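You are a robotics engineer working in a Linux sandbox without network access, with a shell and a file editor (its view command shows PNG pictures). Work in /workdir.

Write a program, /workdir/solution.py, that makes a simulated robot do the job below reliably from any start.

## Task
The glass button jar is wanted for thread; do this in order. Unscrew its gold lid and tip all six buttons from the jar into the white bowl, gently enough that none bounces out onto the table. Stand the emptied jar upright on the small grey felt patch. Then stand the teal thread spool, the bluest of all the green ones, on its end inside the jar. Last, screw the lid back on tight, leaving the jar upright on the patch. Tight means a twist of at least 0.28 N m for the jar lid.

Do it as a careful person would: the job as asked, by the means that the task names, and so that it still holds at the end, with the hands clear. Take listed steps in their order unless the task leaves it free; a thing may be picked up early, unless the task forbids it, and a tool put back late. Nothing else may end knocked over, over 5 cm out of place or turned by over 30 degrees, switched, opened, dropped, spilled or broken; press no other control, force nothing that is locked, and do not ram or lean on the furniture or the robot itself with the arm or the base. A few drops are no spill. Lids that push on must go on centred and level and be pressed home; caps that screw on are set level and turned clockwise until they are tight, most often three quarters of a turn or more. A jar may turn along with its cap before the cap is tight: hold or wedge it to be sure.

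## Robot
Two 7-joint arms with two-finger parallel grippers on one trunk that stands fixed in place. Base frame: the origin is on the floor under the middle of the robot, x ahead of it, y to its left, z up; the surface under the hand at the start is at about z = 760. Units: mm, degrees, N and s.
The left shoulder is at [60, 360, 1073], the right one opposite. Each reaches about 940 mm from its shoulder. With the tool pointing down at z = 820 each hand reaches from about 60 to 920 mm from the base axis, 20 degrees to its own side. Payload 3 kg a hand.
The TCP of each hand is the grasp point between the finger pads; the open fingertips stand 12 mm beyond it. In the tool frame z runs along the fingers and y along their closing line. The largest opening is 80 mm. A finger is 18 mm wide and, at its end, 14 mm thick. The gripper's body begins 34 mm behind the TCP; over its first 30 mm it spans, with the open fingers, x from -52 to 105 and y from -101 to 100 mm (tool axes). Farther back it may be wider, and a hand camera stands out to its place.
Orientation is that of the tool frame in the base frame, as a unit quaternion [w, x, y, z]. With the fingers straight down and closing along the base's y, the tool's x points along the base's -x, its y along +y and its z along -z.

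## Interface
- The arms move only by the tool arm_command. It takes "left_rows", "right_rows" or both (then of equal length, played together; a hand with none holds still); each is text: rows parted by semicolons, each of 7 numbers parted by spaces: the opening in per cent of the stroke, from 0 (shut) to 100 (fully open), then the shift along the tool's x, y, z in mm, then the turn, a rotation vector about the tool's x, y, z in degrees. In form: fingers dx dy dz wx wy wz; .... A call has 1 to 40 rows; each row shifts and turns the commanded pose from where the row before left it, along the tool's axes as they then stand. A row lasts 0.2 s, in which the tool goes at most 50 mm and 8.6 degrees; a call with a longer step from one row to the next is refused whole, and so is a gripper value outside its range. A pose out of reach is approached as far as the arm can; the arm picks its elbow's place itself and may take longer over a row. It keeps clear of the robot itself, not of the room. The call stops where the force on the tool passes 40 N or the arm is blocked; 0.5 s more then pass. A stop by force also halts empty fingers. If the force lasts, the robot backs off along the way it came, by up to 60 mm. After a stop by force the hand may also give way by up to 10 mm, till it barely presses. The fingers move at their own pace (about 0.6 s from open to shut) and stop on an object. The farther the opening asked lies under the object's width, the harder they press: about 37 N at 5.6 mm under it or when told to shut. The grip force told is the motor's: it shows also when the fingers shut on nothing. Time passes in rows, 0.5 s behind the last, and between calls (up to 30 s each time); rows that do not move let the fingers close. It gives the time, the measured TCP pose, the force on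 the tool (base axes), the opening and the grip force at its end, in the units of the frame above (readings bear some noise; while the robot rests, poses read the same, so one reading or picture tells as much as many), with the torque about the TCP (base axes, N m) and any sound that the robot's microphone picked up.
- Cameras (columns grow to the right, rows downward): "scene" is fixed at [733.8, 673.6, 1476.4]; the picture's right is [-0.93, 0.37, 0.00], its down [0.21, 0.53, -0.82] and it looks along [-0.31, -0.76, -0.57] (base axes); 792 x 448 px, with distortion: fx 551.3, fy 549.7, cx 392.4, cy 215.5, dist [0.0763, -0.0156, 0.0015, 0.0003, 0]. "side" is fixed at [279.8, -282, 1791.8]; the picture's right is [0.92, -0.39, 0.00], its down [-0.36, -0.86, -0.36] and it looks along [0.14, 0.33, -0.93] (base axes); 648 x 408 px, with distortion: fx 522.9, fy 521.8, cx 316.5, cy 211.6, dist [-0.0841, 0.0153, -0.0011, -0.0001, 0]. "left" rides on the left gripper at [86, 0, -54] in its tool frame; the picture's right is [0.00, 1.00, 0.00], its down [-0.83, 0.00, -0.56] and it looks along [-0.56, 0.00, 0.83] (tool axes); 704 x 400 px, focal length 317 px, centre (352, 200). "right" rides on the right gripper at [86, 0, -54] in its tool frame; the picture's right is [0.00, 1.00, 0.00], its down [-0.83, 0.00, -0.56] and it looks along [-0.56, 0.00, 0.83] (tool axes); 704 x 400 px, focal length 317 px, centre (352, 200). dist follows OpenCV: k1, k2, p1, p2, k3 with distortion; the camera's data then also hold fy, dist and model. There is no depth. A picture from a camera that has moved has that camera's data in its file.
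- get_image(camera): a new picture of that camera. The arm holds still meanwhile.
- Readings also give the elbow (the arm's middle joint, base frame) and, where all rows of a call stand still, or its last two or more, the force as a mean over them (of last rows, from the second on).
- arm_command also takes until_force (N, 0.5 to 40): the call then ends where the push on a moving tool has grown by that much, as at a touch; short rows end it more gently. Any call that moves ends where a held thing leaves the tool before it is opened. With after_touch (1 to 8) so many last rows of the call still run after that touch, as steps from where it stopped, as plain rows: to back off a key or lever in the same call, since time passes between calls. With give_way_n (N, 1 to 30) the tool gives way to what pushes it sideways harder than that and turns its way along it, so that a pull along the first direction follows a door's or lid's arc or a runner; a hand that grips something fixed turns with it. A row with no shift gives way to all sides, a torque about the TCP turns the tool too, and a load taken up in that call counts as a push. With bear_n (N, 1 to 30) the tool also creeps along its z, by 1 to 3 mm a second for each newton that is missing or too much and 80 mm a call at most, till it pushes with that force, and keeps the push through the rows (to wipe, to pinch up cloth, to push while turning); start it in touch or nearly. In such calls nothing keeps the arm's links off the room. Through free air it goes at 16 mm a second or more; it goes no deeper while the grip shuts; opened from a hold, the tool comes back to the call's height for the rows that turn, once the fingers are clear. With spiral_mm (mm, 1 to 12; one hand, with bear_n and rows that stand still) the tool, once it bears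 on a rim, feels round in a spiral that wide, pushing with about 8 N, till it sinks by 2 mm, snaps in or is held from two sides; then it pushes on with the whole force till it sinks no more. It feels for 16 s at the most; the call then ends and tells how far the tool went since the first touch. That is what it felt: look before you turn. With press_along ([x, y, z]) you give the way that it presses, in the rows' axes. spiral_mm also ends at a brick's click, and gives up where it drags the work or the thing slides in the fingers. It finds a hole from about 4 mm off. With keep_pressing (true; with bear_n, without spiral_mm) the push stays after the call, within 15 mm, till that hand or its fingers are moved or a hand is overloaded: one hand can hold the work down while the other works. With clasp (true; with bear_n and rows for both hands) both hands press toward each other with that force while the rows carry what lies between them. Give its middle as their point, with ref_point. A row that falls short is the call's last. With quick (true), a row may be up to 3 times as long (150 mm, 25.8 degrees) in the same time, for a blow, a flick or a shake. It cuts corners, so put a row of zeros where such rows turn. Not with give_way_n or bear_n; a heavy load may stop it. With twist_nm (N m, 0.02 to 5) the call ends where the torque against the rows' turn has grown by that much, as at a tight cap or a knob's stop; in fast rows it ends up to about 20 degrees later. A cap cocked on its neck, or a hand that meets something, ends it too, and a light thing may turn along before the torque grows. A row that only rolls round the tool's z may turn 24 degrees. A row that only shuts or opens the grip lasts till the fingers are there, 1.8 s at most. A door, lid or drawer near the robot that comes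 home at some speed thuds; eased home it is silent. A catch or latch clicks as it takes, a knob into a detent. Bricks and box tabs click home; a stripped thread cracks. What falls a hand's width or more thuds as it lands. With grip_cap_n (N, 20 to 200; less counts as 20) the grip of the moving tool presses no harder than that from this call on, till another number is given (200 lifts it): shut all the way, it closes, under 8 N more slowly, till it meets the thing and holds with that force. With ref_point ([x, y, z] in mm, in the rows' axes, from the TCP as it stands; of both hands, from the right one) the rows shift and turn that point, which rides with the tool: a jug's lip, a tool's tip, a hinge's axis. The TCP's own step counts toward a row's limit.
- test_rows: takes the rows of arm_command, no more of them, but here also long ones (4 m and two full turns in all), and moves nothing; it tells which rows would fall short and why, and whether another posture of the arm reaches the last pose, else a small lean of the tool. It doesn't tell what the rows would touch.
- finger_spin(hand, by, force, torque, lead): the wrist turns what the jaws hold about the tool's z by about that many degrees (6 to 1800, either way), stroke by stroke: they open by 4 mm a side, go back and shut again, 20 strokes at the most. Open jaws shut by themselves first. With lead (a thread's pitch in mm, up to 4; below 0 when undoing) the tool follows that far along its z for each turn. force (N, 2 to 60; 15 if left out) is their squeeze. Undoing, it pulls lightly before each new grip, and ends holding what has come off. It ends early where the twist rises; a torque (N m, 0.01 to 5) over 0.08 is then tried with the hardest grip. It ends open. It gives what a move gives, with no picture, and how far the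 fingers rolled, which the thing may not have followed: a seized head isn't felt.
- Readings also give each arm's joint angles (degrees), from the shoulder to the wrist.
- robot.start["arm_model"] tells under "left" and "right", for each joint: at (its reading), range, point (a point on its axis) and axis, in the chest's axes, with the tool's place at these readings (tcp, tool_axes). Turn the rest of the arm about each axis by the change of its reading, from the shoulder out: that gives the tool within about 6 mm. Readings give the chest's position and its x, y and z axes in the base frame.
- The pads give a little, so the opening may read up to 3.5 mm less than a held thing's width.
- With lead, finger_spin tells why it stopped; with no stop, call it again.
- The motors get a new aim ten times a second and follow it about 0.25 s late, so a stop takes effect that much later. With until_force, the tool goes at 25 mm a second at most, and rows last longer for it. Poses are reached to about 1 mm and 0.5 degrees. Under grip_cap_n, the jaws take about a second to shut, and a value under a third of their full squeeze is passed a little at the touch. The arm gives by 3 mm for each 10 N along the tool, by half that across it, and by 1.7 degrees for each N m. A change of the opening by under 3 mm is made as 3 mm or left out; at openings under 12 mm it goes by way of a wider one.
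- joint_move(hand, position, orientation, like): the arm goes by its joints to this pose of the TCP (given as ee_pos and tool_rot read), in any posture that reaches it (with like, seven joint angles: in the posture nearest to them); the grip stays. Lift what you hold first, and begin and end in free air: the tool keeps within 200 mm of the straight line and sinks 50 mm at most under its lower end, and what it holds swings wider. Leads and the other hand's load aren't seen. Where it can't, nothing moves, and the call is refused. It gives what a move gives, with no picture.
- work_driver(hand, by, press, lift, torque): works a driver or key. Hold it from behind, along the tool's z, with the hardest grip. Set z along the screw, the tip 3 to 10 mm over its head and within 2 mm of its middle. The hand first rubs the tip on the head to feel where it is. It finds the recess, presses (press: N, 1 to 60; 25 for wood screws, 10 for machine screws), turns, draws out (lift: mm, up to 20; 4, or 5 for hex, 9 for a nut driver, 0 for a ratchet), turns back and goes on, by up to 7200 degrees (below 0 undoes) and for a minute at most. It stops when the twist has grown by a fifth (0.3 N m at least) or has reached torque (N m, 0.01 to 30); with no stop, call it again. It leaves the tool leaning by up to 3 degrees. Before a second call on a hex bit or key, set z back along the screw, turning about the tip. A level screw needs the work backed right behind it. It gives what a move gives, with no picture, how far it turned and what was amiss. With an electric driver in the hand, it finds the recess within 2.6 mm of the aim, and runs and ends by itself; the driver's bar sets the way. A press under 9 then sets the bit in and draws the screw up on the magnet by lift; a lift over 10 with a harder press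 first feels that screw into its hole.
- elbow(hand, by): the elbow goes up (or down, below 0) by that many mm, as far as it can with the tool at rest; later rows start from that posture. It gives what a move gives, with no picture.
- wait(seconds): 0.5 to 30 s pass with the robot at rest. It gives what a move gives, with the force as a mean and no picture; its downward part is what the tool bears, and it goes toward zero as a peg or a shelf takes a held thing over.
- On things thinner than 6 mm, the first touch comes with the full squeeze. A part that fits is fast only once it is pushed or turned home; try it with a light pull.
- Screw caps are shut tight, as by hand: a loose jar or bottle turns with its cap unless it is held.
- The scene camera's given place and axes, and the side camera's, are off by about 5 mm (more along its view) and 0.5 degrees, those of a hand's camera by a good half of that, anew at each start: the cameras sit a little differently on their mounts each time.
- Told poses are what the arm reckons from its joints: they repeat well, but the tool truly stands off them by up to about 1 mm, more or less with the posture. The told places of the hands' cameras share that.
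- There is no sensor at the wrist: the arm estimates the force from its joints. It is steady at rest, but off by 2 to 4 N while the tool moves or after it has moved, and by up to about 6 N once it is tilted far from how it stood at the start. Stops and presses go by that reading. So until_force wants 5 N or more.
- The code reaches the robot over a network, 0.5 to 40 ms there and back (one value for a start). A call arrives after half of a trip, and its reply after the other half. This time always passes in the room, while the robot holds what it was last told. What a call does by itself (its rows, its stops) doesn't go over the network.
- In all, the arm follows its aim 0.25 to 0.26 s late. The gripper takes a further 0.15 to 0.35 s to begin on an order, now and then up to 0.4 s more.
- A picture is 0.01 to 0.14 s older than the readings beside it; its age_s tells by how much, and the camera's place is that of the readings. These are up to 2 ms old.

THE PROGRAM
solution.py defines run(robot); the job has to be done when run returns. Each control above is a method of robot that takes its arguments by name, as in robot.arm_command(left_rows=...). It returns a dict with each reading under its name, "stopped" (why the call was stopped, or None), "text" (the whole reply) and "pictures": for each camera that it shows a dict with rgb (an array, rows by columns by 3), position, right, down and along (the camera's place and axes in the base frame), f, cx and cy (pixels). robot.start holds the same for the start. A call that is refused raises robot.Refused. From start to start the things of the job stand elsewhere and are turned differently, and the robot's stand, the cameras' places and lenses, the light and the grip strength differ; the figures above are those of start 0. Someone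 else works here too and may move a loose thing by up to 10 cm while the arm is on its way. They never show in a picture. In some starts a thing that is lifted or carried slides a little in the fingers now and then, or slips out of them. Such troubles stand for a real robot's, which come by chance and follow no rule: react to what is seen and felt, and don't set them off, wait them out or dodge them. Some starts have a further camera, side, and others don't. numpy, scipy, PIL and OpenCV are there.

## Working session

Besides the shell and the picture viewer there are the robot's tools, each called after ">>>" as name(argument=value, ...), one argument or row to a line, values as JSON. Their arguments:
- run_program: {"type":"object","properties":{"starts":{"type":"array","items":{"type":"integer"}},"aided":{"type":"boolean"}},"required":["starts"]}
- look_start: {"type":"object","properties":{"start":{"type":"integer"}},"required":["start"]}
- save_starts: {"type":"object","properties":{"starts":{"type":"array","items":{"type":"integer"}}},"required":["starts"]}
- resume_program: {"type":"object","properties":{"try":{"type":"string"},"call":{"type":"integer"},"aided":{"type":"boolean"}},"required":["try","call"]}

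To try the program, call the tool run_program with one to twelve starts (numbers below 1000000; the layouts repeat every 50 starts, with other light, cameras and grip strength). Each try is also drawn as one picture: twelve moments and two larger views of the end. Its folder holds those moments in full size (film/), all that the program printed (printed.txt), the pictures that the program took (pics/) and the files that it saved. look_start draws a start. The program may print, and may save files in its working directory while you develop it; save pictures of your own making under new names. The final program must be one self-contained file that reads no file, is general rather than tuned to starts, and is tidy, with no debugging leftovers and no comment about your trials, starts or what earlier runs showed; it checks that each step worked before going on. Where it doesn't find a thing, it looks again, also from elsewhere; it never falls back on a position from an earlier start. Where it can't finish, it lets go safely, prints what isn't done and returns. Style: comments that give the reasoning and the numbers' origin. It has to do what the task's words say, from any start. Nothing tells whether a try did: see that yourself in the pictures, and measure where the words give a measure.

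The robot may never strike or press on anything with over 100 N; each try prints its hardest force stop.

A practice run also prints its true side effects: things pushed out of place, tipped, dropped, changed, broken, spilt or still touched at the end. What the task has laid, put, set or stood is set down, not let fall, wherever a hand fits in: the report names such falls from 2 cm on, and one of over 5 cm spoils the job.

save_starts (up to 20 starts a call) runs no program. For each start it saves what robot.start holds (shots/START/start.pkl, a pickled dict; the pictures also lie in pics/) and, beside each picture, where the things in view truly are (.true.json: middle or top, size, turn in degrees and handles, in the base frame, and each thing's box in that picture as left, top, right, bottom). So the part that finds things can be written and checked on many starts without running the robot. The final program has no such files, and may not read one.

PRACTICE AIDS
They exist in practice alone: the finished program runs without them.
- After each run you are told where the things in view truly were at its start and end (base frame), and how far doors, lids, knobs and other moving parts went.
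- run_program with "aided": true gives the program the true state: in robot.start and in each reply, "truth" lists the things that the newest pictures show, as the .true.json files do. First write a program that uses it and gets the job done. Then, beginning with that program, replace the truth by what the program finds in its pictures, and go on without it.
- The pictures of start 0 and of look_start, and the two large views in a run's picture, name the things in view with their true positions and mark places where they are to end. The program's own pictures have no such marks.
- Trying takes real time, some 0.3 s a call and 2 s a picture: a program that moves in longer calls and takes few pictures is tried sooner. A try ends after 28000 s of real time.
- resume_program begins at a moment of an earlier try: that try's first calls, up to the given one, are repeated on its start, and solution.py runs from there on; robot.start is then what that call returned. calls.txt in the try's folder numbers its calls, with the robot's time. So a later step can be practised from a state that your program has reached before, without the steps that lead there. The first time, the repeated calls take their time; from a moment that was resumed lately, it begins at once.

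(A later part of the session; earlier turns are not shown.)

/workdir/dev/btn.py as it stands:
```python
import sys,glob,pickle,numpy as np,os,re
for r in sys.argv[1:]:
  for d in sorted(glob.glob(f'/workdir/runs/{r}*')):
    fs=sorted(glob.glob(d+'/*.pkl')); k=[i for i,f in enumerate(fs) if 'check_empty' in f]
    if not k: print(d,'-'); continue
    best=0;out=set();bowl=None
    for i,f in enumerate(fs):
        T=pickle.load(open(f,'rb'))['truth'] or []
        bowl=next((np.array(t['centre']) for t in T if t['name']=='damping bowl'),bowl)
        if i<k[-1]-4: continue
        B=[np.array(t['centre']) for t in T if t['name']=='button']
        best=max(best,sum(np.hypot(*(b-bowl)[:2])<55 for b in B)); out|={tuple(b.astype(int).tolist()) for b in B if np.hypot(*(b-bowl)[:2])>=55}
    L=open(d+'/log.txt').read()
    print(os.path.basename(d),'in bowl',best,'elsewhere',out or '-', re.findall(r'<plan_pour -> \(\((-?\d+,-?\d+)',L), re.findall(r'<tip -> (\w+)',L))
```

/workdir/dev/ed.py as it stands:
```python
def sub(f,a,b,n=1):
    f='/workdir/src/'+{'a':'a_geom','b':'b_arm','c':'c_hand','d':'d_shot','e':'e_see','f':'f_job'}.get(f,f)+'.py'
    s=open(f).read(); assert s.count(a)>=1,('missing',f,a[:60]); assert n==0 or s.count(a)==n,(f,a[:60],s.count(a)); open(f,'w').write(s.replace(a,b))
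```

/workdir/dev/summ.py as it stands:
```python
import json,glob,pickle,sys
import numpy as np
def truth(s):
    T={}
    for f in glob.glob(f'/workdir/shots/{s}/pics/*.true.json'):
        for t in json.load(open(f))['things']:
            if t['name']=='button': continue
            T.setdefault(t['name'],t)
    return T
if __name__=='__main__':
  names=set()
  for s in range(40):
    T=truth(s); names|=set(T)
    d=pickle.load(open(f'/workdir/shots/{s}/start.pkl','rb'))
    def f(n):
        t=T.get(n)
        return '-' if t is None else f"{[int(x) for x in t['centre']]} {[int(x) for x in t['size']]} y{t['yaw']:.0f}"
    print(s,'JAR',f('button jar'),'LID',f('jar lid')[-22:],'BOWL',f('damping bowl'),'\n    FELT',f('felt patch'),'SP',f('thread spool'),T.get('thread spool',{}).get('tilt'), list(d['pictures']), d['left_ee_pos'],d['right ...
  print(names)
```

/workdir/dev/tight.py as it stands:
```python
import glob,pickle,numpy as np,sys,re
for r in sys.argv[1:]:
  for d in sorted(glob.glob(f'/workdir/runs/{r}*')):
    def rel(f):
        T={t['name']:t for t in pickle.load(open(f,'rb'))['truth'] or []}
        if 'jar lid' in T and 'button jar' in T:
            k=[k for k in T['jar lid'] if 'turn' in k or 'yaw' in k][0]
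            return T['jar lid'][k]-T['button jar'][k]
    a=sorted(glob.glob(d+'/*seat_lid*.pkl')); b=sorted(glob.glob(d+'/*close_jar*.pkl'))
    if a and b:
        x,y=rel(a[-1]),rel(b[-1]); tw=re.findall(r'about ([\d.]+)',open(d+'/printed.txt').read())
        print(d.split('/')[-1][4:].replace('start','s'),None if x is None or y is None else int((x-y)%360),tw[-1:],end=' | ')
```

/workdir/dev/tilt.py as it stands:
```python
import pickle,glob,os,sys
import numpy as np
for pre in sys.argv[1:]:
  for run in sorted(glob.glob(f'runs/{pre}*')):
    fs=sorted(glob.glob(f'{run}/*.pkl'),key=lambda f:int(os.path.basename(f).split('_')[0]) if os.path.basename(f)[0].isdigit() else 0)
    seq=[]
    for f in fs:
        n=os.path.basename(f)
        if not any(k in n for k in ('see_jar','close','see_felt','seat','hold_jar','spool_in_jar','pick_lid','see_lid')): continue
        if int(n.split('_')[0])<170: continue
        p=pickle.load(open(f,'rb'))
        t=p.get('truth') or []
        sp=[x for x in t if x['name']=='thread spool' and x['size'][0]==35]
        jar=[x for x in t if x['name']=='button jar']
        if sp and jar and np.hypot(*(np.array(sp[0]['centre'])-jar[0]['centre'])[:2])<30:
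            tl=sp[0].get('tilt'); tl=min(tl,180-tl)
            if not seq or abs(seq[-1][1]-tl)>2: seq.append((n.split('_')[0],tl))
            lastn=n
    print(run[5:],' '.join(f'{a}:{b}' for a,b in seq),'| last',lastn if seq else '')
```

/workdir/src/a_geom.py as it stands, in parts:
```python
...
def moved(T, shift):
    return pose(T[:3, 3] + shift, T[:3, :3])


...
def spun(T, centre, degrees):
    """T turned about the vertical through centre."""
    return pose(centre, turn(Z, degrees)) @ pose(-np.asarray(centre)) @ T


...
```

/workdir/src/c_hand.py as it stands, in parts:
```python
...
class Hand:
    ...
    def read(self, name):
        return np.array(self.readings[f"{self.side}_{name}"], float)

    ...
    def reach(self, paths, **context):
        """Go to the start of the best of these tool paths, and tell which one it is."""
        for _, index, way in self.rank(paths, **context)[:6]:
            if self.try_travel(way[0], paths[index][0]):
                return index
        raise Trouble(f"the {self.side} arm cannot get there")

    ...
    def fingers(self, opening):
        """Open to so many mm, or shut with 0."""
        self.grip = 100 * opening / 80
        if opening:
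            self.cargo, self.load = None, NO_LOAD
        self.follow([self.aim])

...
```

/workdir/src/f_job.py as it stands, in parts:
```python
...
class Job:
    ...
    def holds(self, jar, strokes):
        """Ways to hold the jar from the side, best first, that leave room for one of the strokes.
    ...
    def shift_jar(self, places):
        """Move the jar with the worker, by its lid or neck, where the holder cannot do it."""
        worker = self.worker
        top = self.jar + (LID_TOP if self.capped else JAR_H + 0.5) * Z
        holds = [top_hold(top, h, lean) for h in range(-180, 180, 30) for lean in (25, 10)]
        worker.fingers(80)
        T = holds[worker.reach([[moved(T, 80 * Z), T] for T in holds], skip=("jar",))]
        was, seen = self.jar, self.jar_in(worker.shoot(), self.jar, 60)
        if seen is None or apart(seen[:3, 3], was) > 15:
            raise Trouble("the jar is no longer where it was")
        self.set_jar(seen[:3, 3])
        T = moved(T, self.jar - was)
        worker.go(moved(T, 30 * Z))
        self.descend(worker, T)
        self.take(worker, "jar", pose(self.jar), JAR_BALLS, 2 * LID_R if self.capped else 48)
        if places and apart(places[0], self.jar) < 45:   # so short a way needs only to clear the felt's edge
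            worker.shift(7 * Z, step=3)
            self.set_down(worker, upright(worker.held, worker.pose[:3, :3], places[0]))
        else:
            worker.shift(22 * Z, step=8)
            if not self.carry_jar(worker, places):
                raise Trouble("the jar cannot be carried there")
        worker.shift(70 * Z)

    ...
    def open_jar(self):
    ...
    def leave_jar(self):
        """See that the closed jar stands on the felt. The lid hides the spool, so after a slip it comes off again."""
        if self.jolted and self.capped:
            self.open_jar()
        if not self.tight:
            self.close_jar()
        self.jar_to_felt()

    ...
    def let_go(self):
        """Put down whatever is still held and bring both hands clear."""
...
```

```bash
cd /workdir && python3 - <<'E'
exec(open('dev/ed.py').read())
sub('f','''        if self.jolted and self.capped:
            self.open_jar()
''','''        if self.jolted and self.capped:
            self.open_jar()
            self.let_go()
''')
E
cat runs/0{5,6,7}*/printed.txt | grep "^While\|^Not\|^Finished" | sed 's/row [0-9]*/row N/; s/; the commanded.*//' | cut -c1-170 | sort | uniq -c | sort -rn | head -50; grep -l "cannot be carried" runs/*/printed.txt; grep -c "^ *[0-9]* *[0-9.]* *shift_jar" runs/0{60,61,63,69,70,71}*/log.txt | grep -v ":0"
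```

```text
     12 While standing the spool in the jar: the left hand was stopped: stopped in row N (left hand): the held thing left the tool
      9 While standing the spool in the jar: the spool is no longer where it was
      8 While tipping the buttons into the bowl: the jar slid in the fingers
      6 While standing the spool in the jar: the left arm was stopped: stopped (left hand): the held thing left the tool
      4 While tipping the buttons into the bowl: the right hand was stopped: stopped in row N (right hand): the held thing left the tool
      3 While standing the spool in the jar: the left hand met something
      3 While screwing the lid on: the arm has no room to turn the lid here
      3 While letting go: the left arm fell short
      2 While screwing the lid on: the left hand was stopped: stopped in row N (left hand): the held thing left the tool
      2 While screwing the lid on: the grip on the jar toppled the spool
      2 While leaving the jar on the felt: dropped
      1 While unscrewing the lid: the right hand was stopped: stopped in row N (right hand): the force on the tool passed its limit at 40 N (the readings are from after the stop)
      1 While unscrewing the lid: the right hand met something
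      1 While tipping the buttons into the bowl: the jar slipped
      1 While standing the spool in the jar: the spool slipped
      1 While standing the spool in the jar: the jar slid in the fingers
      1 While standing the emptied jar on the felt: the left hand was stopped: stopped in row N (left hand): the held thing left the tool
      1 While screwing the lid on: the right arm fell short
      1 While screwing the lid on: the lid lay open side up and had to be turned over
      1 While screwing the lid on: the left arm was stopped: stopped (left hand): the held thing left the tool
      1 While screwing the lid on: the left arm cannot get there
      1 While screwing the lid on: the jar slid in the fingers
      1 While lowering the spool: the left hand met something
      1 While letting go: the right hand was stopped: stopped in row N (right hand): the held thing left the tool
      1 While letting go: the right arm fell short
      1 While letting go: the left hand was stopped: stopped in row N (left hand): the force on the tool passed its limit at 40 N (the readings are from after the stop)
      1 While letting go: the jar slipped out
      1 While letting go: the jar found nothing to stand on
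      1 While leaving the jar on the felt: the right arm was stopped: stopped (right hand): the held thing left the tool
      1 While leaving the jar on the felt: the jar cannot be carried there
      1 Not done: standing the spool in the jar, screwing the lid on, leaving the jar on the felt
      1 Not done: leaving the jar on the felt
      1 Finished, but not all buttons seem to lie in the bowl
runs/076_start183/printed.txt
runs/060_start119/log.txt:1
runs/060_start125/log.txt:2
runs/061_start131/log.txt:3
runs/061_start132/log.txt:2
runs/061_start139/log.txt:3
runs/063_start138/log.txt:2
runs/063_start151/log.txt:2
runs/069_start166/log.txt:1
runs/069_start167/log.txt:1
runs/070_start169/log.txt:4
runs/070_start178/log.txt:1
runs/071_start181/log.txt:1
runs/071_start189/log.txt:4
```

```bash
cd /workdir && python3 - <<'E'
exec(open('dev/ed.py').read())
sub('f','''        worker.fingers(80)
        T = holds[worker.reach([[moved(T, 80 * Z), T] for T in holds], skip=("jar",))]
        was, seen = self.jar,''','''        paths = [[moved(T, 80 * Z), T] for T in holds]
        # Best is a hold from which the arm gets on to the first of the places as it is.
        paths += [[above, T, spun(moved(T, p - self.jar), p, a)]
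                  for p in places[:1] for a in (-60, 0, 60) for above, T in paths]
        worker.fingers(80)
        T = paths[worker.reach(paths, skip=("jar",), bias=[20 * (len(path) < 3) for path in paths])][1]
        was, seen = self.jar,''')
E
grep -n "def spun" -A4 src/a_geom.py; ./mk d; (time python3 dev/fake.py 19 39) 2>&1 | tail -20; grep -h "shift_jar\|<carry_jar" /tmp/fake/{19,39}/log.txt | cut -c1-150
```

```text
86:def spun(T, centre, degrees):
87-    """T turned about the vertical through centre."""
88-    return pose(centre, turn(Z, degrees)) @ pose(-np.asarray(centre)) @ T
89-
90-
2448 solution.py
19: t 532 cpu 6 calls 356 felt [0. 0.] tilt 170 fall 57 turn 9 | Done.
39: t 629 cpu 10 calls 420 felt [-0.  0.] tilt 170 fall 56 turn 9 | Done.

real	0m10.105s
user	0m15.905s
sys	0m0.269s
 143  219.7     <carry_jar -> True  
 141  211.6     <carry_jar -> False  
 147  227.0     <carry_jar -> True  
 158  245.5     shift_jar ([465. 509. 763.])
 164  254.2       shot 164_shift_jar_left.pkl
 174  272.9       <carry_jar -> True  
 255  370.9         shift_jar ([470. 355. 760.],[530. 370. 760.],[430. 310. 760.])
 258  373.4           shot 258_shift_jar_left.pkl
 268  392.1           <carry_jar -> True  
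 395  589.2     shift_jar ([465. 509. 763.])
 401  598.9       shot 401_shift_jar_left.pkl
 411  617.2       <carry_jar -> True  
```

>>> run_program(
  starts=[201,205,216,217,219,225,231,232,238,239],
  aided=true,
)

```text
start 201: the program ran to its end; ended at 484 s after 325 calls; force stops 0; side effects: none; picture: runs/077_start201/film.png
truly, at the start (base frame, mm): button jar middle [339.0, -18.0, 809.0], turned -24.0 degrees; damping bowl middle [372.0, -281.0, 786.0], turned 147.0 degrees; button middle [350.0, -10.0, 769.0], turned 96.0 degrees; button middle [326.0, -13.0, 769.0], turned 136.0 degrees; felt patch middle [336.0, 448.0, 761.0], turned 133.0 degrees; thread spool middle [758.0, 139.0, 778.0], turned 31.0 degrees; snap press lever middle [762.0, -210.0, 1070.0], turned to -0.0 degrees (shut 0.0, open 32.0); press ram middle [822.0, -210.0, 922.0], slid to -0.0 (shut 0.0, open 39.0); sticky tape roll middle [692.0, -283.0, 805.0], turned -8.0 degrees; handwheel middle [705.0, 581.0, 975.0], turned to -0.0 degrees (shut 0.0, open 360.0); snap fastener middle [691.0, -143.0, 766.0], turned -90.0 degrees; tape dispenser middle [670.0, -280.0, 787.0], turned -8.0 degrees; snap fastener middle [698.0, -101.0, 766.0], turned -90.0 degrees; moss green thread spool middle [568.0, 278.0, 775.0], turned 34.0 degrees; forest green thread spool middle [596.0, 295.0, 775.0], turned 33.0 degrees; snap tray middle [710.0, -125.0, 767.0], turned -94.0 degrees
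truly, at the end (base frame, mm): button jar middle [338.0, 450.0, 812.0], turned 115.0 degrees; damping bowl middle [372.0, -281.0, 786.0], turned 147.0 degrees; button middle [379.0, -296.0, 772.0], turned 118.0 degrees; button middle [379.0, -263.0, 772.0], turned 91.0 degrees; button middle [367.0, -265.0, 769.0], turned -54.0 degrees; button middle [358.0, -287.0, 772.0], turned -11.0 degrees; button middle [393.0, -296.0, 773.0], turned 118.0 degrees; button middle [356.0, -291.0, 769.0], turned 61.0 degrees; felt patch middle [338.0, 448.0, 761.0], turned 133.0 degrees; thread spool middle [338.0, 449.0, 795.0], turned -147.0 degrees; jar lid middle [338.0, 450.0, 857.0], turned 154.0 degrees; stitch length dial middle [644.0, 651.0, 978.0], turned to -20.0 degrees (shut -60.0, open 60.0); bobbin winder shaft middle [695.0, 640.0, 1039.0], turned to 0.0 degrees (shut 0.0, open 360.0); bobbin winder lever middle [687.0, 692.0, 1043.0], slid to 0.0 (shut 0.0, open 20.0); handwheel middle [705.0, 581.0, 975.0], turned to -0.0 degrees (shut 0.0, open 360.0)
truly, parts that move: snap press lever turns from 0 (shut) to 32 (open) degrees: -0 at the start, -0 to -0 on the way, -0 at the end; press ram slides from 0 (shut) to 39 (open) mm: -0 at the start, -0 to -0 on the way, -0 at the end; handwheel turns from 0 (shut) to 360 (open) degrees: -0 at the start, -0 to -0 on the way, -0 at the end; bobbin winder shaft turns from 0 (shut) to 360 (open) degrees: 0 at the start, 0 to 0 on the way, 0 at the end; lint roller drum turns from 0 (shut) to 360 (open) degrees: 0 at the start, 0 to 0 on the way, 0 at the end; stitch length dial turns from -60 (shut) to 60 (open) degrees: -20 at the start, -20 to -20 on the way, -20 at the end; bobbin winder lever slides from 0 (shut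) to 20 (open) mm: 0 at the start, 0 to 0 on the way, 0 at the end; power switch slides from 0 (shut) to 22 (open) mm: 0 at the start, 0 to 0 on the way, 0 at the end
The lid is tightened to about 1.09 N m.
Done.

start 205: the program ran to its end; ended at 479 s after 329 calls; force stops 0; side effects: none; picture: runs/077_start205/film.png
truly, at the start (base frame, mm): button jar middle [519.0, -11.0, 809.0], turned 168.0 degrees; damping bowl middle [385.0, -235.0, 786.0], turned 14.0 degrees; button middle [506.0, -8.0, 766.0], turned 168.0 degrees; button middle [523.0, -24.0, 766.0], turned -152.0 degrees; button middle [510.0, -21.0, 769.0], turned -72.0 degrees; button middle [533.0, -14.0, 769.0], turned -32.0 degrees; button middle [515.0, 2.0, 769.0], turned 8.0 degrees; felt patch middle [338.0, 270.0, 761.0], turned 176.0 degrees; thread spool middle [758.0, 89.0, 778.0], turned 31.0 degrees; snap press lever middle [762.0, -260.0, 1070.0], turned to -0.0 degrees (shut 0.0, open 32.0); jar lid middle [519.0, -11.0, 854.0], turned 168.0 degrees; press ram middle [822.0, -260.0, 922.0], slid to -0.0 (shut 0.0, open 39.0); tailors chalk middle [552.0, -319.0, 763.0], turned -70.0 degrees; snap fastener middle [691.0, -193.0, 766.0], turned -90.0 degrees; moss green thread spool middle [568.0, 228.0, 775.0], turned 34.0 degrees; sticky tape roll middle [692.0, -333.0, 805.0], turned -8.0 degrees
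truly, at the end (base frame, mm): button jar middle [341.0, 270.0, 812.0], turned -159.0 degrees; damping bowl middle [385.0, -235.0, 786.0], turned 14.0 degrees; button middle [384.0, -215.0, 774.0], turned -46.0 degrees; button middle [404.0, -236.0, 772.0], turned 73.0 degrees; button middle [377.0, -253.0, 773.0], turned -79.0 degrees; button middle [380.0, -248.0, 769.0], turned 151.0 degrees; button middle [382.0, -222.0, 772.0], turned -160.0 degrees; button middle [393.0, -238.0, 771.0], turned -154.0 degrees; felt patch middle [338.0, 272.0, 761.0], turned 176.0 degrees; thread spool middle [340.0, 271.0, 795.0], turned -146.0 degrees; jar lid middle [341.0, 270.0, 857.0], turned -24.0 degrees; stitch length dial middle [644.0, 601.0, 978.0], turned to -20.0 degrees (shut -60.0, open 60.0); bobbin winder shaft middle [695.0, 590.0, 1039.0], turned to 0.0 degrees (shut 0.0, open 360.0); stitch pattern dial middle [644.0, 601.0, 895.0], turned to -60.0 degrees (shut -60.0, open 60.0); handwheel middle [705.0, 531.0, 975.0], turned to -0.0 degrees (shut 0.0, open 360.0)
truly, parts that move: snap press lever turns from 0 (shut) to 32 (open) degrees: -0 at the start, -0 to -0 on the way, -0 at the end; press ram slides from 0 (shut) to 39 (open) mm: -0 at the start, -0 to -0 on the way, -0 at the end; stitch length dial turns from -60 (shut) to 60 (open) degrees: -20 at the start, -20 to -20 on the way, -20 at the end; handwheel turns from 0 (shut) to 360 (open) degrees: -0 at the start, -0 to -0 on the way, -0 at the end; bobbin winder shaft turns from 0 (shut) to 360 (open) degrees: 0 at the start, 0 to 0 on the way, 0 at the end; lint roller drum turns from 0 (shut) to 360 (open) degrees: 0 at the start, 0 to 0 on the way, 0 at the end; stitch pattern dial turns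 from -60 (shut) to 60 (open) degrees: -60 at the start, -60 to -60 on the way, -60 at the end
The lid is tightened to about 0.63 N m.
Done.

start 216: the program ran to its end; ended at 522 s after 353 calls; force stops 0; side effects: none; picture: runs/077_start216/film.png
truly, at the start (base frame, mm): button jar middle [300.0, 230.0, 809.0], turned 94.0 degrees; damping bowl middle [286.0, -24.0, 786.0], turned -3.0 degrees; button middle [312.0, 224.0, 766.0], turned 174.0 degrees; button middle [288.0, 236.0, 769.0], turned -146.0 degrees; button middle [311.0, 238.0, 769.0], turned -66.0 degrees; felt patch middle [301.0, 335.0, 761.0], turned 101.0 degrees; thread spool middle [758.0, 89.0, 778.0], turned 31.0 degrees; jar lid middle [300.0, 230.0, 854.0], turned 94.0 degrees; taped bottle green thread spool middle [609.0, 66.0, 777.0], turned 34.0 degrees; forest green thread spool middle [601.0, 144.0, 775.0], turned 33.0 degrees; taped bottle green thread spool middle [636.0, 86.0, 777.0], turned 34.0 degrees; stitch length dial middle [644.0, 601.0, 978.0], turned to -20.0 degrees (shut -60.0, open 60.0); leaf green thread spool middle [640.0, 19.0, 777.0], turned 33.0 degrees; moss green thread spool middle [568.0, 228.0, 775.0], turned 34.0 degrees; bobbin winder shaft middle [695.0, 590.0, 1039.0], turned to 0.0 degrees (shut 0.0, open 360.0); forest green thread spool middle [628.0, 158.0, 775.0], turned 33.0 degrees
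truly, at the end (base frame, mm): button jar middle [305.0, 334.0, 812.0], turned 48.0 degrees; damping bowl middle [286.0, -24.0, 786.0], turned -3.0 degrees; button middle [284.0, -13.0, 769.0], turned -29.0 degrees; button middle [296.0, -31.0, 772.0], turned 122.0 degrees; button middle [300.0, -11.0, 771.0], turned -51.0 degrees; button middle [274.0, -9.0, 772.0], turned -46.0 degrees; button middle [293.0, -43.0, 771.0], turned -127.0 degrees; button middle [273.0, -35.0, 769.0], turned -9.0 degrees; felt patch middle [305.0, 336.0, 761.0], turned 101.0 degrees; thread spool middle [304.0, 334.0, 795.0], turned 174.0 degrees; jar lid middle [305.0, 334.0, 857.0], turned -147.0 degrees; stitch length dial middle [644.0, 601.0, 978.0], turned to -20.0 degrees (shut -60.0, open 60.0); bobbin winder shaft middle [695.0, 590.0, 1039.0], turned to 0.0 degrees (shut 0.0, open 360.0); stitch pattern dial middle [644.0, 601.0, 895.0], turned to -60.0 degrees (shut -60.0, open 60.0); handwheel middle [705.0, 531.0, 975.0], turned to -0.0 degrees (shut 0.0, open 360.0)
truly, parts that move: stitch length dial turns from -60 (shut) to 60 (open) degrees: -20 at the start, -20 to -20 on the way, -20 at the end; bobbin winder shaft turns from 0 (shut) to 360 (open) degrees: 0 at the start, 0 to 0 on the way, 0 at the end; snap press lever turns from 0 (shut) to 32 (open) degrees: -0 at the start, -0 to -0 on the way, -0 at the end; handwheel turns from 0 (shut) to 360 (open) degrees: -0 at the start, -0 to -0 on the way, -0 at the end; bobbin winder lever slides from 0 (shut) to 20 (open) mm: 0 at the start, 0 to 0 on the way, 0 at the end; lint roller drum turns from 0 (shut) to 360 (open) degrees: 0 at the start, 0 to 0 on the way, 0 at the end; press ram slides from 0 (shut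) to 39 (open) mm: -0 at the start, -0 to -0 on the way, -0 at the end; stitch pattern dial turns from -60 (shut) to 60 (open) degrees: -60 at the start, -60 to -60 on the way, -60 at the end
The lid is tightened to about 0.84 N m.
Done.

start 217: the program ran to its end; ended at 494 s after 339 calls; force stops 0; side effects: none; picture: runs/077_start217/film.png
truly, at the start (base frame, mm): button jar middle [576.0, -90.0, 809.0], turned -10.0 degrees; damping bowl middle [335.0, -138.0, 786.0], turned -107.0 degrees; button middle [590.0, -93.0, 766.0], turned -10.0 degrees; button middle [571.0, -77.0, 766.0], turned 30.0 degrees; button middle [567.0, -101.0, 766.0], turned 70.0 degrees; button middle [585.0, -80.0, 769.0], turned 110.0 degrees; button middle [562.0, -88.0, 769.0], turned 150.0 degrees; button middle [581.0, -103.0, 769.0], turned -170.0 degrees; felt patch middle [365.0, 198.0, 761.0], turned -88.0 degrees; thread spool middle [758.0, 139.0, 778.0], turned 31.0 degrees; snap press lever middle [762.0, -210.0, 1070.0], turned to -0.0 degrees (shut 0.0, open 32.0); jar lid middle [576.0, -90.0, 854.0], turned -10.0 degrees; forest green thread spool middle [601.0, 194.0, 775.0], turned 33.0 degrees; forest green thread spool middle [628.0, 208.0, 775.0], turned 33.0 degrees; taped bottle green thread spool middle [609.0, 116.0, 777.0], turned 34.0 degrees; taped bottle green thread spool middle [636.0, 136.0, 777.0], turned 34.0 degrees
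truly, at the end (base frame, mm): button jar middle [364.0, 199.0, 812.0], turned 154.0 degrees; damping bowl middle [335.0, -138.0, 786.0], turned -107.0 degrees; button middle [334.0, -169.0, 774.0], turned -14.0 degrees; button middle [345.0, -150.0, 769.0], turned -45.0 degrees; button middle [322.0, -124.0, 772.0], turned 80.0 degrees; button middle [333.0, -120.0, 769.0], turned 125.0 degrees; button middle [350.0, -129.0, 771.0], turned 55.0 degrees; button middle [333.0, -143.0, 771.0], turned 136.0 degrees; felt patch middle [366.0, 200.0, 761.0], turned -88.0 degrees; thread spool middle [364.0, 198.0, 795.0], turned -172.0 degrees; stitch length dial middle [644.0, 651.0, 978.0], turned to -20.0 degrees (shut -60.0, open 60.0); jar lid middle [364.0, 199.0, 857.0], turned 60.0 degrees; bobbin winder shaft middle [695.0, 640.0, 1039.0], turned to 0.0 degrees (shut 0.0, open 360.0); bobbin winder lever middle [687.0, 692.0, 1043.0], slid to 0.0 (shut 0.0, open 20.0); handwheel middle [705.0, 581.0, 975.0], turned to -0.0 degrees (shut 0.0, open 360.0)
truly, parts that move: snap press lever turns from 0 (shut) to 32 (open) degrees: -0 at the start, -0 to -0 on the way, -0 at the end; press ram slides from 0 (shut) to 39 (open) mm: -0 at the start, -0 to -0 on the way, -0 at the end; handwheel turns from 0 (shut) to 360 (open) degrees: -0 at the start, -0 to -0 on the way, -0 at the end; lint roller drum turns from 0 (shut) to 360 (open) degrees: 0 at the start, 0 to 0 on the way, 0 at the end; stitch length dial turns from -60 (shut) to 60 (open) degrees: -20 at the start, -20 to -20 on the way, -20 at the end; bobbin winder shaft turns from 0 (shut) to 360 (open) degrees: 0 at the start, 0 to 0 on the way, 0 at the end; bobbin winder lever slides from 0 (shut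) to 20 (open) mm: 0 at the start, 0 to 0 on the way, 0 at the end
The lid is tightened to about 0.86 N m.
Done.

start 219: the program ran to its end; ended at 490 s after 330 calls; force stops 0; side effects: none; picture: runs/077_start219/film.png
truly, at the start (base frame, mm): button jar middle [544.0, 190.0, 809.0], turned -11.0 degrees; damping bowl middle [628.0, -114.0, 786.0], turned -22.0 degrees; button middle [558.0, 187.0, 766.0], turned -11.0 degrees; button middle [540.0, 203.0, 766.0], turned 29.0 degrees; button middle [535.0, 180.0, 766.0], turned 69.0 degrees; button middle [553.0, 200.0, 769.0], turned 109.0 degrees; button middle [531.0, 193.0, 769.0], turned 149.0 degrees; button middle [548.0, 177.0, 769.0], turned -171.0 degrees; felt patch middle [347.0, 349.0, 761.0], turned 103.0 degrees; thread spool middle [808.0, 139.0, 778.0], turned 31.0 degrees; jar lid middle [544.0, 190.0, 854.0], turned -11.0 degrees; snap press lever middle [812.0, -210.0, 1070.0], turned to -0.0 degrees (shut 0.0, open 32.0); bobbin winder shaft middle [745.0, 640.0, 1039.0], turned to 0.0 degrees (shut 0.0, open 360.0); stitch length dial middle [694.0, 651.0, 978.0], turned to -20.0 degrees (shut -60.0, open 60.0); handwheel middle [755.0, 581.0, 975.0], turned to -0.0 degrees (shut 0.0, open 360.0); bobbin winder lever middle [737.0, 692.0, 1043.0], slid to 0.0 (shut 0.0, open 20.0)
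truly, at the end (base frame, mm): button jar middle [348.0, 350.0, 812.0], turned 27.0 degrees; damping bowl middle [628.0, -114.0, 786.0], turned -22.0 degrees; button middle [613.0, -97.0, 772.0], turned 92.0 degrees; button middle [635.0, -93.0, 776.0], turned 57.0 degrees; button middle [626.0, -127.0, 769.0], turned -150.0 degrees; button middle [638.0, -98.0, 772.0], turned 89.0 degrees; button middle [618.0, -107.0, 772.0], turned -108.0 degrees; button middle [641.0, -104.0, 769.0], turned -17.0 degrees; felt patch middle [345.0, 351.0, 761.0], turned 103.0 degrees; thread spool middle [348.0, 350.0, 795.0], turned 175.0 degrees; jar lid middle [348.0, 350.0, 857.0], turned 177.0 degrees
truly, parts that move: snap press lever turns from 0 (shut) to 32 (open) degrees: -0 at the start, -0 to -0 on the way, -0 at the end; bobbin winder shaft turns from 0 (shut) to 360 (open) degrees: 0 at the start, 0 to 0 on the way, 0 at the end; stitch length dial turns from -60 (shut) to 60 (open) degrees: -20 at the start, -20 to -20 on the way, -20 at the end; handwheel turns from 0 (shut) to 360 (open) degrees: -0 at the start, -0 to -0 on the way, -0 at the end; bobbin winder lever slides from 0 (shut) to 20 (open) mm: 0 at the start, 0 to 0 on the way, 0 at the end; lint roller drum turns from 0 (shut) to 360 (open) degrees: 0 at the start, 0 to 0 on the way, 0 at the end; stitch pattern dial turns from -60 (shut) to 60 (open) degrees: -60 at the start, -60 to -60 on the way, -60 at the end; press ram slides from 0 (shut) to 39 (open) mm: -0 at the start, -0 to -0 on the way, -0 at the end
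The lid is tightened to about 0.72 N m.
Done.

start 225: the program ran to its end; ended at 456 s after 324 calls; force stops 0; side effects: none; picture: runs/077_start225/film.png
truly, at the start (base frame, mm): button jar middle [282.0, -114.0, 809.0], turned 142.0 degrees; damping bowl middle [388.0, -323.0, 786.0], turned -27.0 degrees; button middle [271.0, -106.0, 766.0], turned 142.0 degrees; button middle [280.0, -128.0, 766.0], turned -178.0 degrees; button middle [295.0, -109.0, 766.0], turned -138.0 degrees; button middle [269.0, -119.0, 769.0], turned -98.0 degrees; button middle [293.0, -122.0, 769.0], turned -58.0 degrees; button middle [284.0, -100.0, 769.0], turned -18.0 degrees; felt patch middle [413.0, 164.0, 761.0], turned -43.0 degrees; thread spool middle [708.0, 89.0, 778.0], turned 31.0 degrees; snap press lever middle [712.0, -260.0, 1070.0], turned to -0.0 degrees (shut 0.0, open 32.0); jar lid middle [282.0, -114.0, 854.0], turned 142.0 degrees; taped bottle green thread spool middle [559.0, 66.0, 777.0], turned 34.0 degrees; forest green thread spool middle [551.0, 144.0, 775.0], turned 33.0 degrees; press ram middle [772.0, -260.0, 922.0], slid to -0.0 (shut 0.0, open 39.0); taped bottle green thread spool middle [586.0, 86.0, 777.0], turned 34.0 degrees
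truly, at the end (base frame, mm): button jar middle [410.0, 163.0, 812.0], turned 165.0 degrees; damping bowl middle [388.0, -323.0, 786.0], turned -27.0 degrees; button middle [376.0, -337.0, 772.0], turned 43.0 degrees; button middle [367.0, -330.0, 776.0], turned 46.0 degrees; button middle [408.0, -323.0, 772.0], turned -157.0 degrees; button middle [390.0, -340.0, 769.0], turned 158.0 degrees; button middle [371.0, -320.0, 772.0], turned -90.0 degrees; button middle [401.0, -335.0, 772.0], turned -64.0 degrees; felt patch middle [415.0, 165.0, 761.0], turned -43.0 degrees; thread spool middle [411.0, 164.0, 795.0], turned 154.0 degrees; stitch length dial middle [594.0, 601.0, 978.0], turned to -20.0 degrees (shut -60.0, open 60.0); handwheel middle [655.0, 531.0, 975.0], turned to -0.0 degrees (shut 0.0, open 360.0); stitch pattern dial middle [594.0, 601.0, 895.0], turned to -60.0 degrees (shut -60.0, open 60.0); linen square middle [504.0, -623.0, 773.0], its own corners [[370.0, -502.0, 773.0], [379.0, -739.0, 774.0], [621.0, -736.0, 773.0], [614.0, -499.0, 774.0]], 100% lying open; pressing mat middle [500.0, -620.0, 766.0], turned -89.0 degrees
truly, parts that move: snap press lever turns from 0 (shut) to 32 (open) degrees: -0 at the start, -0 to -0 on the way, -0 at the end; press ram slides from 0 (shut) to 39 (open) mm: -0 at the start, -0 to -0 on the way, -0 at the end; stitch length dial turns from -60 (shut) to 60 (open) degrees: -20 at the start, -20 to -20 on the way, -20 at the end; handwheel turns from 0 (shut) to 360 (open) degrees: -0 at the start, -0 to -0 on the way, -0 at the end; bobbin winder shaft turns from 0 (shut) to 360 (open) degrees: 0 at the start, 0 to 0 on the way, 0 at the end; stitch pattern dial turns from -60 (shut) to 60 (open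) degrees: -60 at the start, -60 to -60 on the way, -60 at the end; lint roller drum turns from 0 (shut) to 360 (open) degrees: 0 at the start, 0 to 0 on the way, 0 at the end
The lid is tightened to about 0.68 N m.
Done.

start 231: the program ran to its end; ended at 523 s after 347 calls; force stops 0; side effects: none; picture: runs/077_start231/film.png
truly, at the start (base frame, mm): button jar middle [304.0, 53.0, 809.0], turned 111.0 degrees; damping bowl middle [361.0, -239.0, 786.0], turned -34.0 degrees; button middle [299.0, 66.0, 766.0], turned 111.0 degrees; button middle [295.0, 42.0, 766.0], turned 151.0 degrees; button middle [290.0, 55.0, 769.0], turned -129.0 degrees; button middle [309.0, 40.0, 769.0], turned -89.0 degrees; button middle [313.0, 64.0, 769.0], turned -49.0 degrees; felt patch middle [424.0, 489.0, 761.0], turned -153.0 degrees; thread spool middle [758.0, 189.0, 778.0], turned 31.0 degrees; jar lid middle [304.0, 53.0, 854.0], turned 111.0 degrees; snap press lever middle [762.0, -160.0, 1070.0], turned to -0.0 degrees (shut 0.0, open 32.0); handwheel middle [705.0, 631.0, 975.0], turned to -0.0 degrees (shut 0.0, open 360.0); bobbin winder shaft middle [695.0, 690.0, 1039.0], turned to 0.0 degrees (shut 0.0, open 360.0); tailors chalk middle [552.0, -219.0, 763.0], turned -70.0 degrees; moss green thread spool middle [568.0, 328.0, 775.0], turned 34.0 degrees; stitch length dial middle [644.0, 701.0, 978.0], turned to -20.0 degrees (shut -60.0, open 60.0)
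truly, at the end (base frame, mm): button jar middle [431.0, 475.0, 812.0], turned 150.0 degrees; damping bowl middle [361.0, -239.0, 786.0], turned -34.0 degrees; button middle [353.0, -255.0, 777.0], turned 71.0 degrees; button middle [357.0, -243.0, 771.0], turned 167.0 degrees; button middle [378.0, -249.0, 772.0], turned -2.0 degrees; button middle [353.0, -225.0, 769.0], turned -123.0 degrees; button middle [352.0, -261.0, 774.0], turned 8.0 degrees; button middle [380.0, -237.0, 769.0], turned -157.0 degrees; felt patch middle [424.0, 491.0, 761.0], turned -153.0 degrees; thread spool middle [430.0, 474.0, 795.0], turned -145.0 degrees; jar lid middle [431.0, 475.0, 857.0], turned 10.0 degrees; stitch length dial middle [644.0, 701.0, 978.0], turned to -20.0 degrees (shut -60.0, open 60.0)
truly, parts that move: snap press lever turns from 0 (shut) to 32 (open) degrees: -0 at the start, -0 to -0 on the way, -0 at the end; handwheel turns from 0 (shut) to 360 (open) degrees: -0 at the start, -0 to -0 on the way, -0 at the end; bobbin winder shaft turns from 0 (shut) to 360 (open) degrees: 0 at the start, 0 to 0 on the way, 0 at the end; stitch length dial turns from -60 (shut) to 60 (open) degrees: -20 at the start, -20 to -20 on the way, -20 at the end; press ram slides from 0 (shut) to 39 (open) mm: -0 at the start, -0 to -0 on the way, -0 at the end; lint roller drum turns from 0 (shut) to 360 (open) degrees: 0 at the start, 0 to 0 on the way, 0 at the end; power switch slides from 0 (shut) to 22 (open) mm: 0 at the start, 0 to 0 on the way, 0 at the end
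The lid is tightened to about 0.75 N m.
Done.

start 232: the program ran to its end; ended at 479 s after 327 calls; force stops 0; side effects: none; picture: runs/077_start232/film.png
truly, at the start (base frame, mm): button jar middle [451.0, -160.0, 809.0], turned -165.0 degrees; damping bowl middle [323.0, -105.0, 786.0], turned -178.0 degrees; button middle [461.0, -170.0, 766.0], turned -125.0 degrees; button middle [455.0, -147.0, 766.0], turned -85.0 degrees; button middle [447.0, -173.0, 769.0], turned -45.0 degrees; button middle [464.0, -157.0, 769.0], turned -5.0 degrees; button middle [441.0, -150.0, 769.0], turned 35.0 degrees; felt patch middle [278.0, 319.0, 761.0], turned 74.0 degrees; thread spool middle [758.0, 139.0, 778.0], turned 31.0 degrees; snap press lever middle [762.0, -210.0, 1070.0], turned to -0.0 degrees (shut 0.0, open 32.0); press ram middle [822.0, -210.0, 922.0], slid to -0.0 (shut 0.0, open 39.0); sticky tape roll middle [692.0, -283.0, 805.0], turned -8.0 degrees; jar lid middle [451.0, -160.0, 854.0], turned -165.0 degrees; tape dispenser middle [670.0, -280.0, 787.0], turned -8.0 degrees; sponge middle [665.0, -370.0, 776.0]; tailors chalk middle [552.0, -269.0, 763.0], turned -70.0 degrees
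truly, at the end (base frame, mm): button jar middle [282.0, 320.0, 812.0], turned -104.0 degrees; damping bowl middle [323.0, -105.0, 786.0], turned -178.0 degrees; button middle [303.0, -117.0, 776.0], turned 141.0 degrees; button middle [307.0, -95.0, 773.0], turned -152.0 degrees; button middle [327.0, -126.0, 775.0], turned 18.0 degrees; button middle [314.0, -116.0, 771.0], turned 23.0 degrees; button middle [334.0, -119.0, 769.0], turned 75.0 degrees; button middle [305.0, -114.0, 773.0], turned 81.0 degrees; felt patch middle [280.0, 318.0, 761.0], turned 74.0 degrees; thread spool middle [282.0, 319.0, 795.0], turned -146.0 degrees; jar lid middle [282.0, 320.0, 857.0], turned 168.0 degrees
truly, parts that move: snap press lever turns from 0 (shut) to 32 (open) degrees: -0 at the start, -0 to -0 on the way, -0 at the end; press ram slides from 0 (shut) to 39 (open) mm: -0 at the start, -0 to -0 on the way, -0 at the end; handwheel turns from 0 (shut) to 360 (open) degrees: -0 at the start, -0 to -0 on the way, -0 at the end; lint roller drum turns from 0 (shut) to 360 (open) degrees: 0 at the start, 0 to 0 on the way, 0 at the end; power switch slides from 0 (shut) to 22 (open) mm: 0 at the start, 0 to 0 on the way, 0 at the end
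The lid is tightened to about 0.74 N m.
Done.

start 238: the program ran to its end; ended at 485 s after 330 calls; force stops 0; side effects: none; picture: runs/077_start238/film.png
truly, at the start (base frame, mm): button jar middle [281.0, 93.0, 809.0], turned 93.0 degrees; damping bowl middle [330.0, -151.0, 786.0], turned 122.0 degrees; button middle [269.0, 85.0, 766.0], turned 133.0 degrees; button middle [269.0, 99.0, 769.0], turned -147.0 degrees; button middle [282.0, 79.0, 769.0], turned -107.0 degrees; felt patch middle [274.0, 296.0, 761.0], turned 118.0 degrees; thread spool middle [708.0, 189.0, 778.0], turned 31.0 degrees; snap press lever middle [712.0, -160.0, 1070.0], turned to -0.0 degrees (shut 0.0, open 32.0); handwheel middle [655.0, 631.0, 975.0], turned to -0.0 degrees (shut 0.0, open 360.0); stitch length dial middle [594.0, 701.0, 978.0], turned to -20.0 degrees (shut -60.0, open 60.0); lint roller middle [569.0, 446.0, 785.0], turned 1.0 degrees; forest green thread spool middle [546.0, 345.0, 775.0], turned 33.0 degrees; press ram middle [772.0, -160.0, 922.0], slid to -0.0 (shut 0.0, open 39.0); moss green thread spool middle [518.0, 328.0, 775.0], turned 34.0 degrees; lint roller drum middle [628.0, 447.0, 785.0], turned to 0.0 degrees (shut 0.0, open 360.0); jar lid middle [281.0, 93.0, 854.0], turned 93.0 degrees
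truly, at the end (base frame, mm): button jar middle [278.0, 295.0, 812.0], turned -163.0 degrees; damping bowl middle [330.0, -151.0, 786.0], turned 122.0 degrees; button middle [316.0, -160.0, 769.0], turned 77.0 degrees; button middle [343.0, -165.0, 769.0], turned -85.0 degrees; button middle [313.0, -145.0, 771.0], turned 77.0 degrees; button middle [344.0, -138.0, 769.0], turned -111.0 degrees; button middle [323.0, -168.0, 772.0], turned -106.0 degrees; button middle [344.0, -160.0, 772.0], turned -38.0 degrees; felt patch middle [276.0, 295.0, 761.0], turned 118.0 degrees; thread spool middle [276.0, 295.0, 795.0], turned -146.0 degrees; jar lid middle [278.0, 295.0, 857.0], turned -77.0 degrees; linen square middle [504.0, -523.0, 773.0], its own corners [[370.0, -402.0, 773.0], [378.0, -639.0, 774.0], [621.0, -636.0, 773.0], [614.0, -399.0, 774.0]], 100% lying open; pressing mat middle [500.0, -520.0, 766.0], turned -89.0 degrees; lint roller middle [569.0, 446.0, 785.0], turned 1.0 degrees; felt patch middle [521.0, 535.0, 761.0], turned -85.0 degrees
truly, parts that move: snap press lever turns from 0 (shut) to 32 (open) degrees: -0 at the start, -0 to -0 on the way, -0 at the end; handwheel turns from 0 (shut) to 360 (open) degrees: -0 at the start, -0 to -0 on the way, -0 at the end; stitch length dial turns from -60 (shut) to 60 (open) degrees: -20 at the start, -20 to -20 on the way, -20 at the end; press ram slides from 0 (shut) to 39 (open) mm: -0 at the start, -0 to -0 on the way, -0 at the end; lint roller drum turns from 0 (shut) to 360 (open) degrees: 0 at the start, 0 to 0 on the way, 0 at the end; stitch pattern dial turns from -60 (shut) to 60 (open) degrees: -60 at the start, -60 to -60 on the way, -60 at the end
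The lid is tightened to about 0.61 N m.
Done.

start 239: the program ran to its end; ended at 553 s after 374 calls; force stops 0; side effects: none; picture: runs/077_start239/film.png
truly, at the start (base frame, mm): button jar middle [366.0, -73.0, 809.0], turned 158.0 degrees; damping bowl middle [419.0, -205.0, 786.0], turned 81.0 degrees; felt patch middle [465.0, 509.0, 761.0], turned -47.0 degrees; thread spool middle [808.0, 189.0, 778.0], turned 31.0 degrees; snap press lever middle [812.0, -160.0, 1070.0], turned to -0.0 degrees (shut 0.0, open 32.0); sticky tape roll middle [742.0, -233.0, 805.0], turned -8.0 degrees; press ram middle [872.0, -160.0, 922.0], slid to -0.0 (shut 0.0, open 39.0); tape dispenser middle [720.0, -230.0, 787.0], turned -8.0 degrees; tailors chalk middle [602.0, -219.0, 763.0], turned -70.0 degrees; sponge middle [715.0, -320.0, 776.0]; jar lid middle [366.0, -73.0, 854.0], turned 158.0 degrees; forest green thread spool middle [651.0, 244.0, 775.0], turned 33.0 degrees; moss green thread spool middle [618.0, 328.0, 775.0], turned 34.0 degrees; taped bottle green thread spool middle [659.0, 166.0, 777.0], turned 34.0 degrees; forest green thread spool middle [678.0, 258.0, 775.0], turned 33.0 degrees; snap fastener middle [741.0, -93.0, 766.0], turned -90.0 degrees
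truly, at the end (base frame, mm): button jar middle [465.0, 507.0, 812.0], turned 121.0 degrees; damping bowl middle [419.0, -205.0, 786.0], turned 81.0 degrees; button middle [435.0, -195.0, 769.0], turned 76.0 degrees; button middle [404.0, -218.0, 772.0], turned 106.0 degrees; button middle [426.0, -221.0, 769.0], turned -90.0 degrees; button middle [424.0, -187.0, 772.0], turned 157.0 degrees; button middle [404.0, -196.0, 771.0], turned -122.0 degrees; felt patch middle [465.0, 509.0, 761.0], turned -47.0 degrees; thread spool middle [464.0, 507.0, 795.0], turned -100.0 degrees; jar lid middle [465.0, 507.0, 857.0], turned -12.0 degrees
truly, parts that move: snap press lever turns from 0 (shut) to 32 (open) degrees: -0 at the start, -0 to -0 on the way, -0 at the end; press ram slides from 0 (shut) to 39 (open) mm: -0 at the start, -0 to -0 on the way, -0 at the end; stitch length dial turns from -60 (shut) to 60 (open) degrees: -20 at the start, -20 to -20 on the way, -20 at the end; stitch pattern dial turns from -60 (shut) to 60 (open) degrees: -60 at the start, -60 to -60 on the way, -60 at the end; power switch slides from 0 (shut) to 22 (open) mm: 0 at the start, 0 to 0 on the way, 0 at the end; handwheel turns from 0 (shut) to 360 (open) degrees: -0 at the start, -0 to -0 on the way, -0 at the end; bobbin winder shaft turns from 0 (shut) to 360 (open) degrees: 0 at the start, 0 to 0 on the way, 0 at the end; bobbin winder lever slides from 0 (shut) to 20 (open) mm: 0 at the start, 0 to 0 on the way, 0 at the end
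The lid is tightened to about 0.69 N m.
Done.
```

```bash
cd /workdir; python3 dev/btn.py 077; python3 dev/tilt.py 077; python3 dev/tight.py 077; echo; grep -h "spool_stirred" runs/077*/log.txt | cut -c1-100; cp solution.py /tmp/dbg_077.py; cp -r src /tmp/src_077
```

```text
077_start201 in bowl 6 elsewhere - ['-80,-25'] ['True']
077_start205 in bowl 6 elsewhere - ['-60,-25'] ['True']
077_start216 in bowl 6 elsewhere - ['-20,-25'] ['True']
077_start217 in bowl 6 elsewhere - ['-80,-25'] ['True']
077_start219 in bowl 6 elsewhere - ['60,-75'] ['True']
077_start225 in bowl 6 elsewhere - ['-80,-25'] ['True']
077_start231 in bowl 6 elsewhere - ['-60,-25'] ['True']
077_start232 in bowl 6 elsewhere - ['-140,-75'] ['True']
077_start238 in bowl 6 elsewhere - ['-60,-25'] ['True']
077_start239 in bowl 6 elsewhere - ['-40,-25'] ['True']
077_start201 228:0 | last 323_see_jar_left.pkl
077_start205 227:0 | last 327_see_jar_left.pkl
077_start216 256:0 | last 351_see_jar_left.pkl
077_start217 248:0 | last 338_see_jar_left.pkl
077_start219 237:0 | last 327_see_jar_left.pkl
077_start225 227:0 | last 321_see_jar_left.pkl
077_start231 252:0 292:13 333:0 | last 346_see_jar_left.pkl
077_start232 228:0 | last 325_see_jar_left.pkl
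077_start238 231:0 | last 327_see_jar_left.pkl
077_start239 244:0 | last 370_see_jar_left.pkl
s201 271 ['1.09'] | s205 270 ['0.63'] | s216 271 ['0.84'] | s217 270 ['0.86'] | s219 269 ['0.72'] | s225 269 ['0.68'] | s231 271 ['0.75'] | s232 285 ['0.74'] | s238 271 ['0.61'] | s239 270 ['0.69'] | 
 272  390.8   spool_stirred . [337.4 453.1 763. ] -> 0.00  
 275  392.4   spool_stirred . [340.  270.6 763. ] -> 0.00  
 296  435.1   spool_stirred . [304.2 333.5 763. ] -> 0.00  
 289  409.6   spool_stirred . [363.3 198.5 763. ] -> 0.00  
 277  399.6   spool_stirred . [346.9 348.7 763. ] -> 0.00  
 269  369.8   spool_stirred . [410.9 163.4 763. ] -> 0.00  
 296  434.8   spool_stirred . [431.6 475.1 763. ] -> 37.00  
 269  388.9   spool_stirred . [282.2 320.3 763. ] -> 0.00  
 276  397.0   spool_stirred . [278.7 295.8 763. ] -> 0.00  
 303  440.4   spool_stirred . [520.3 355.1 760. ] -> 0.00  
```

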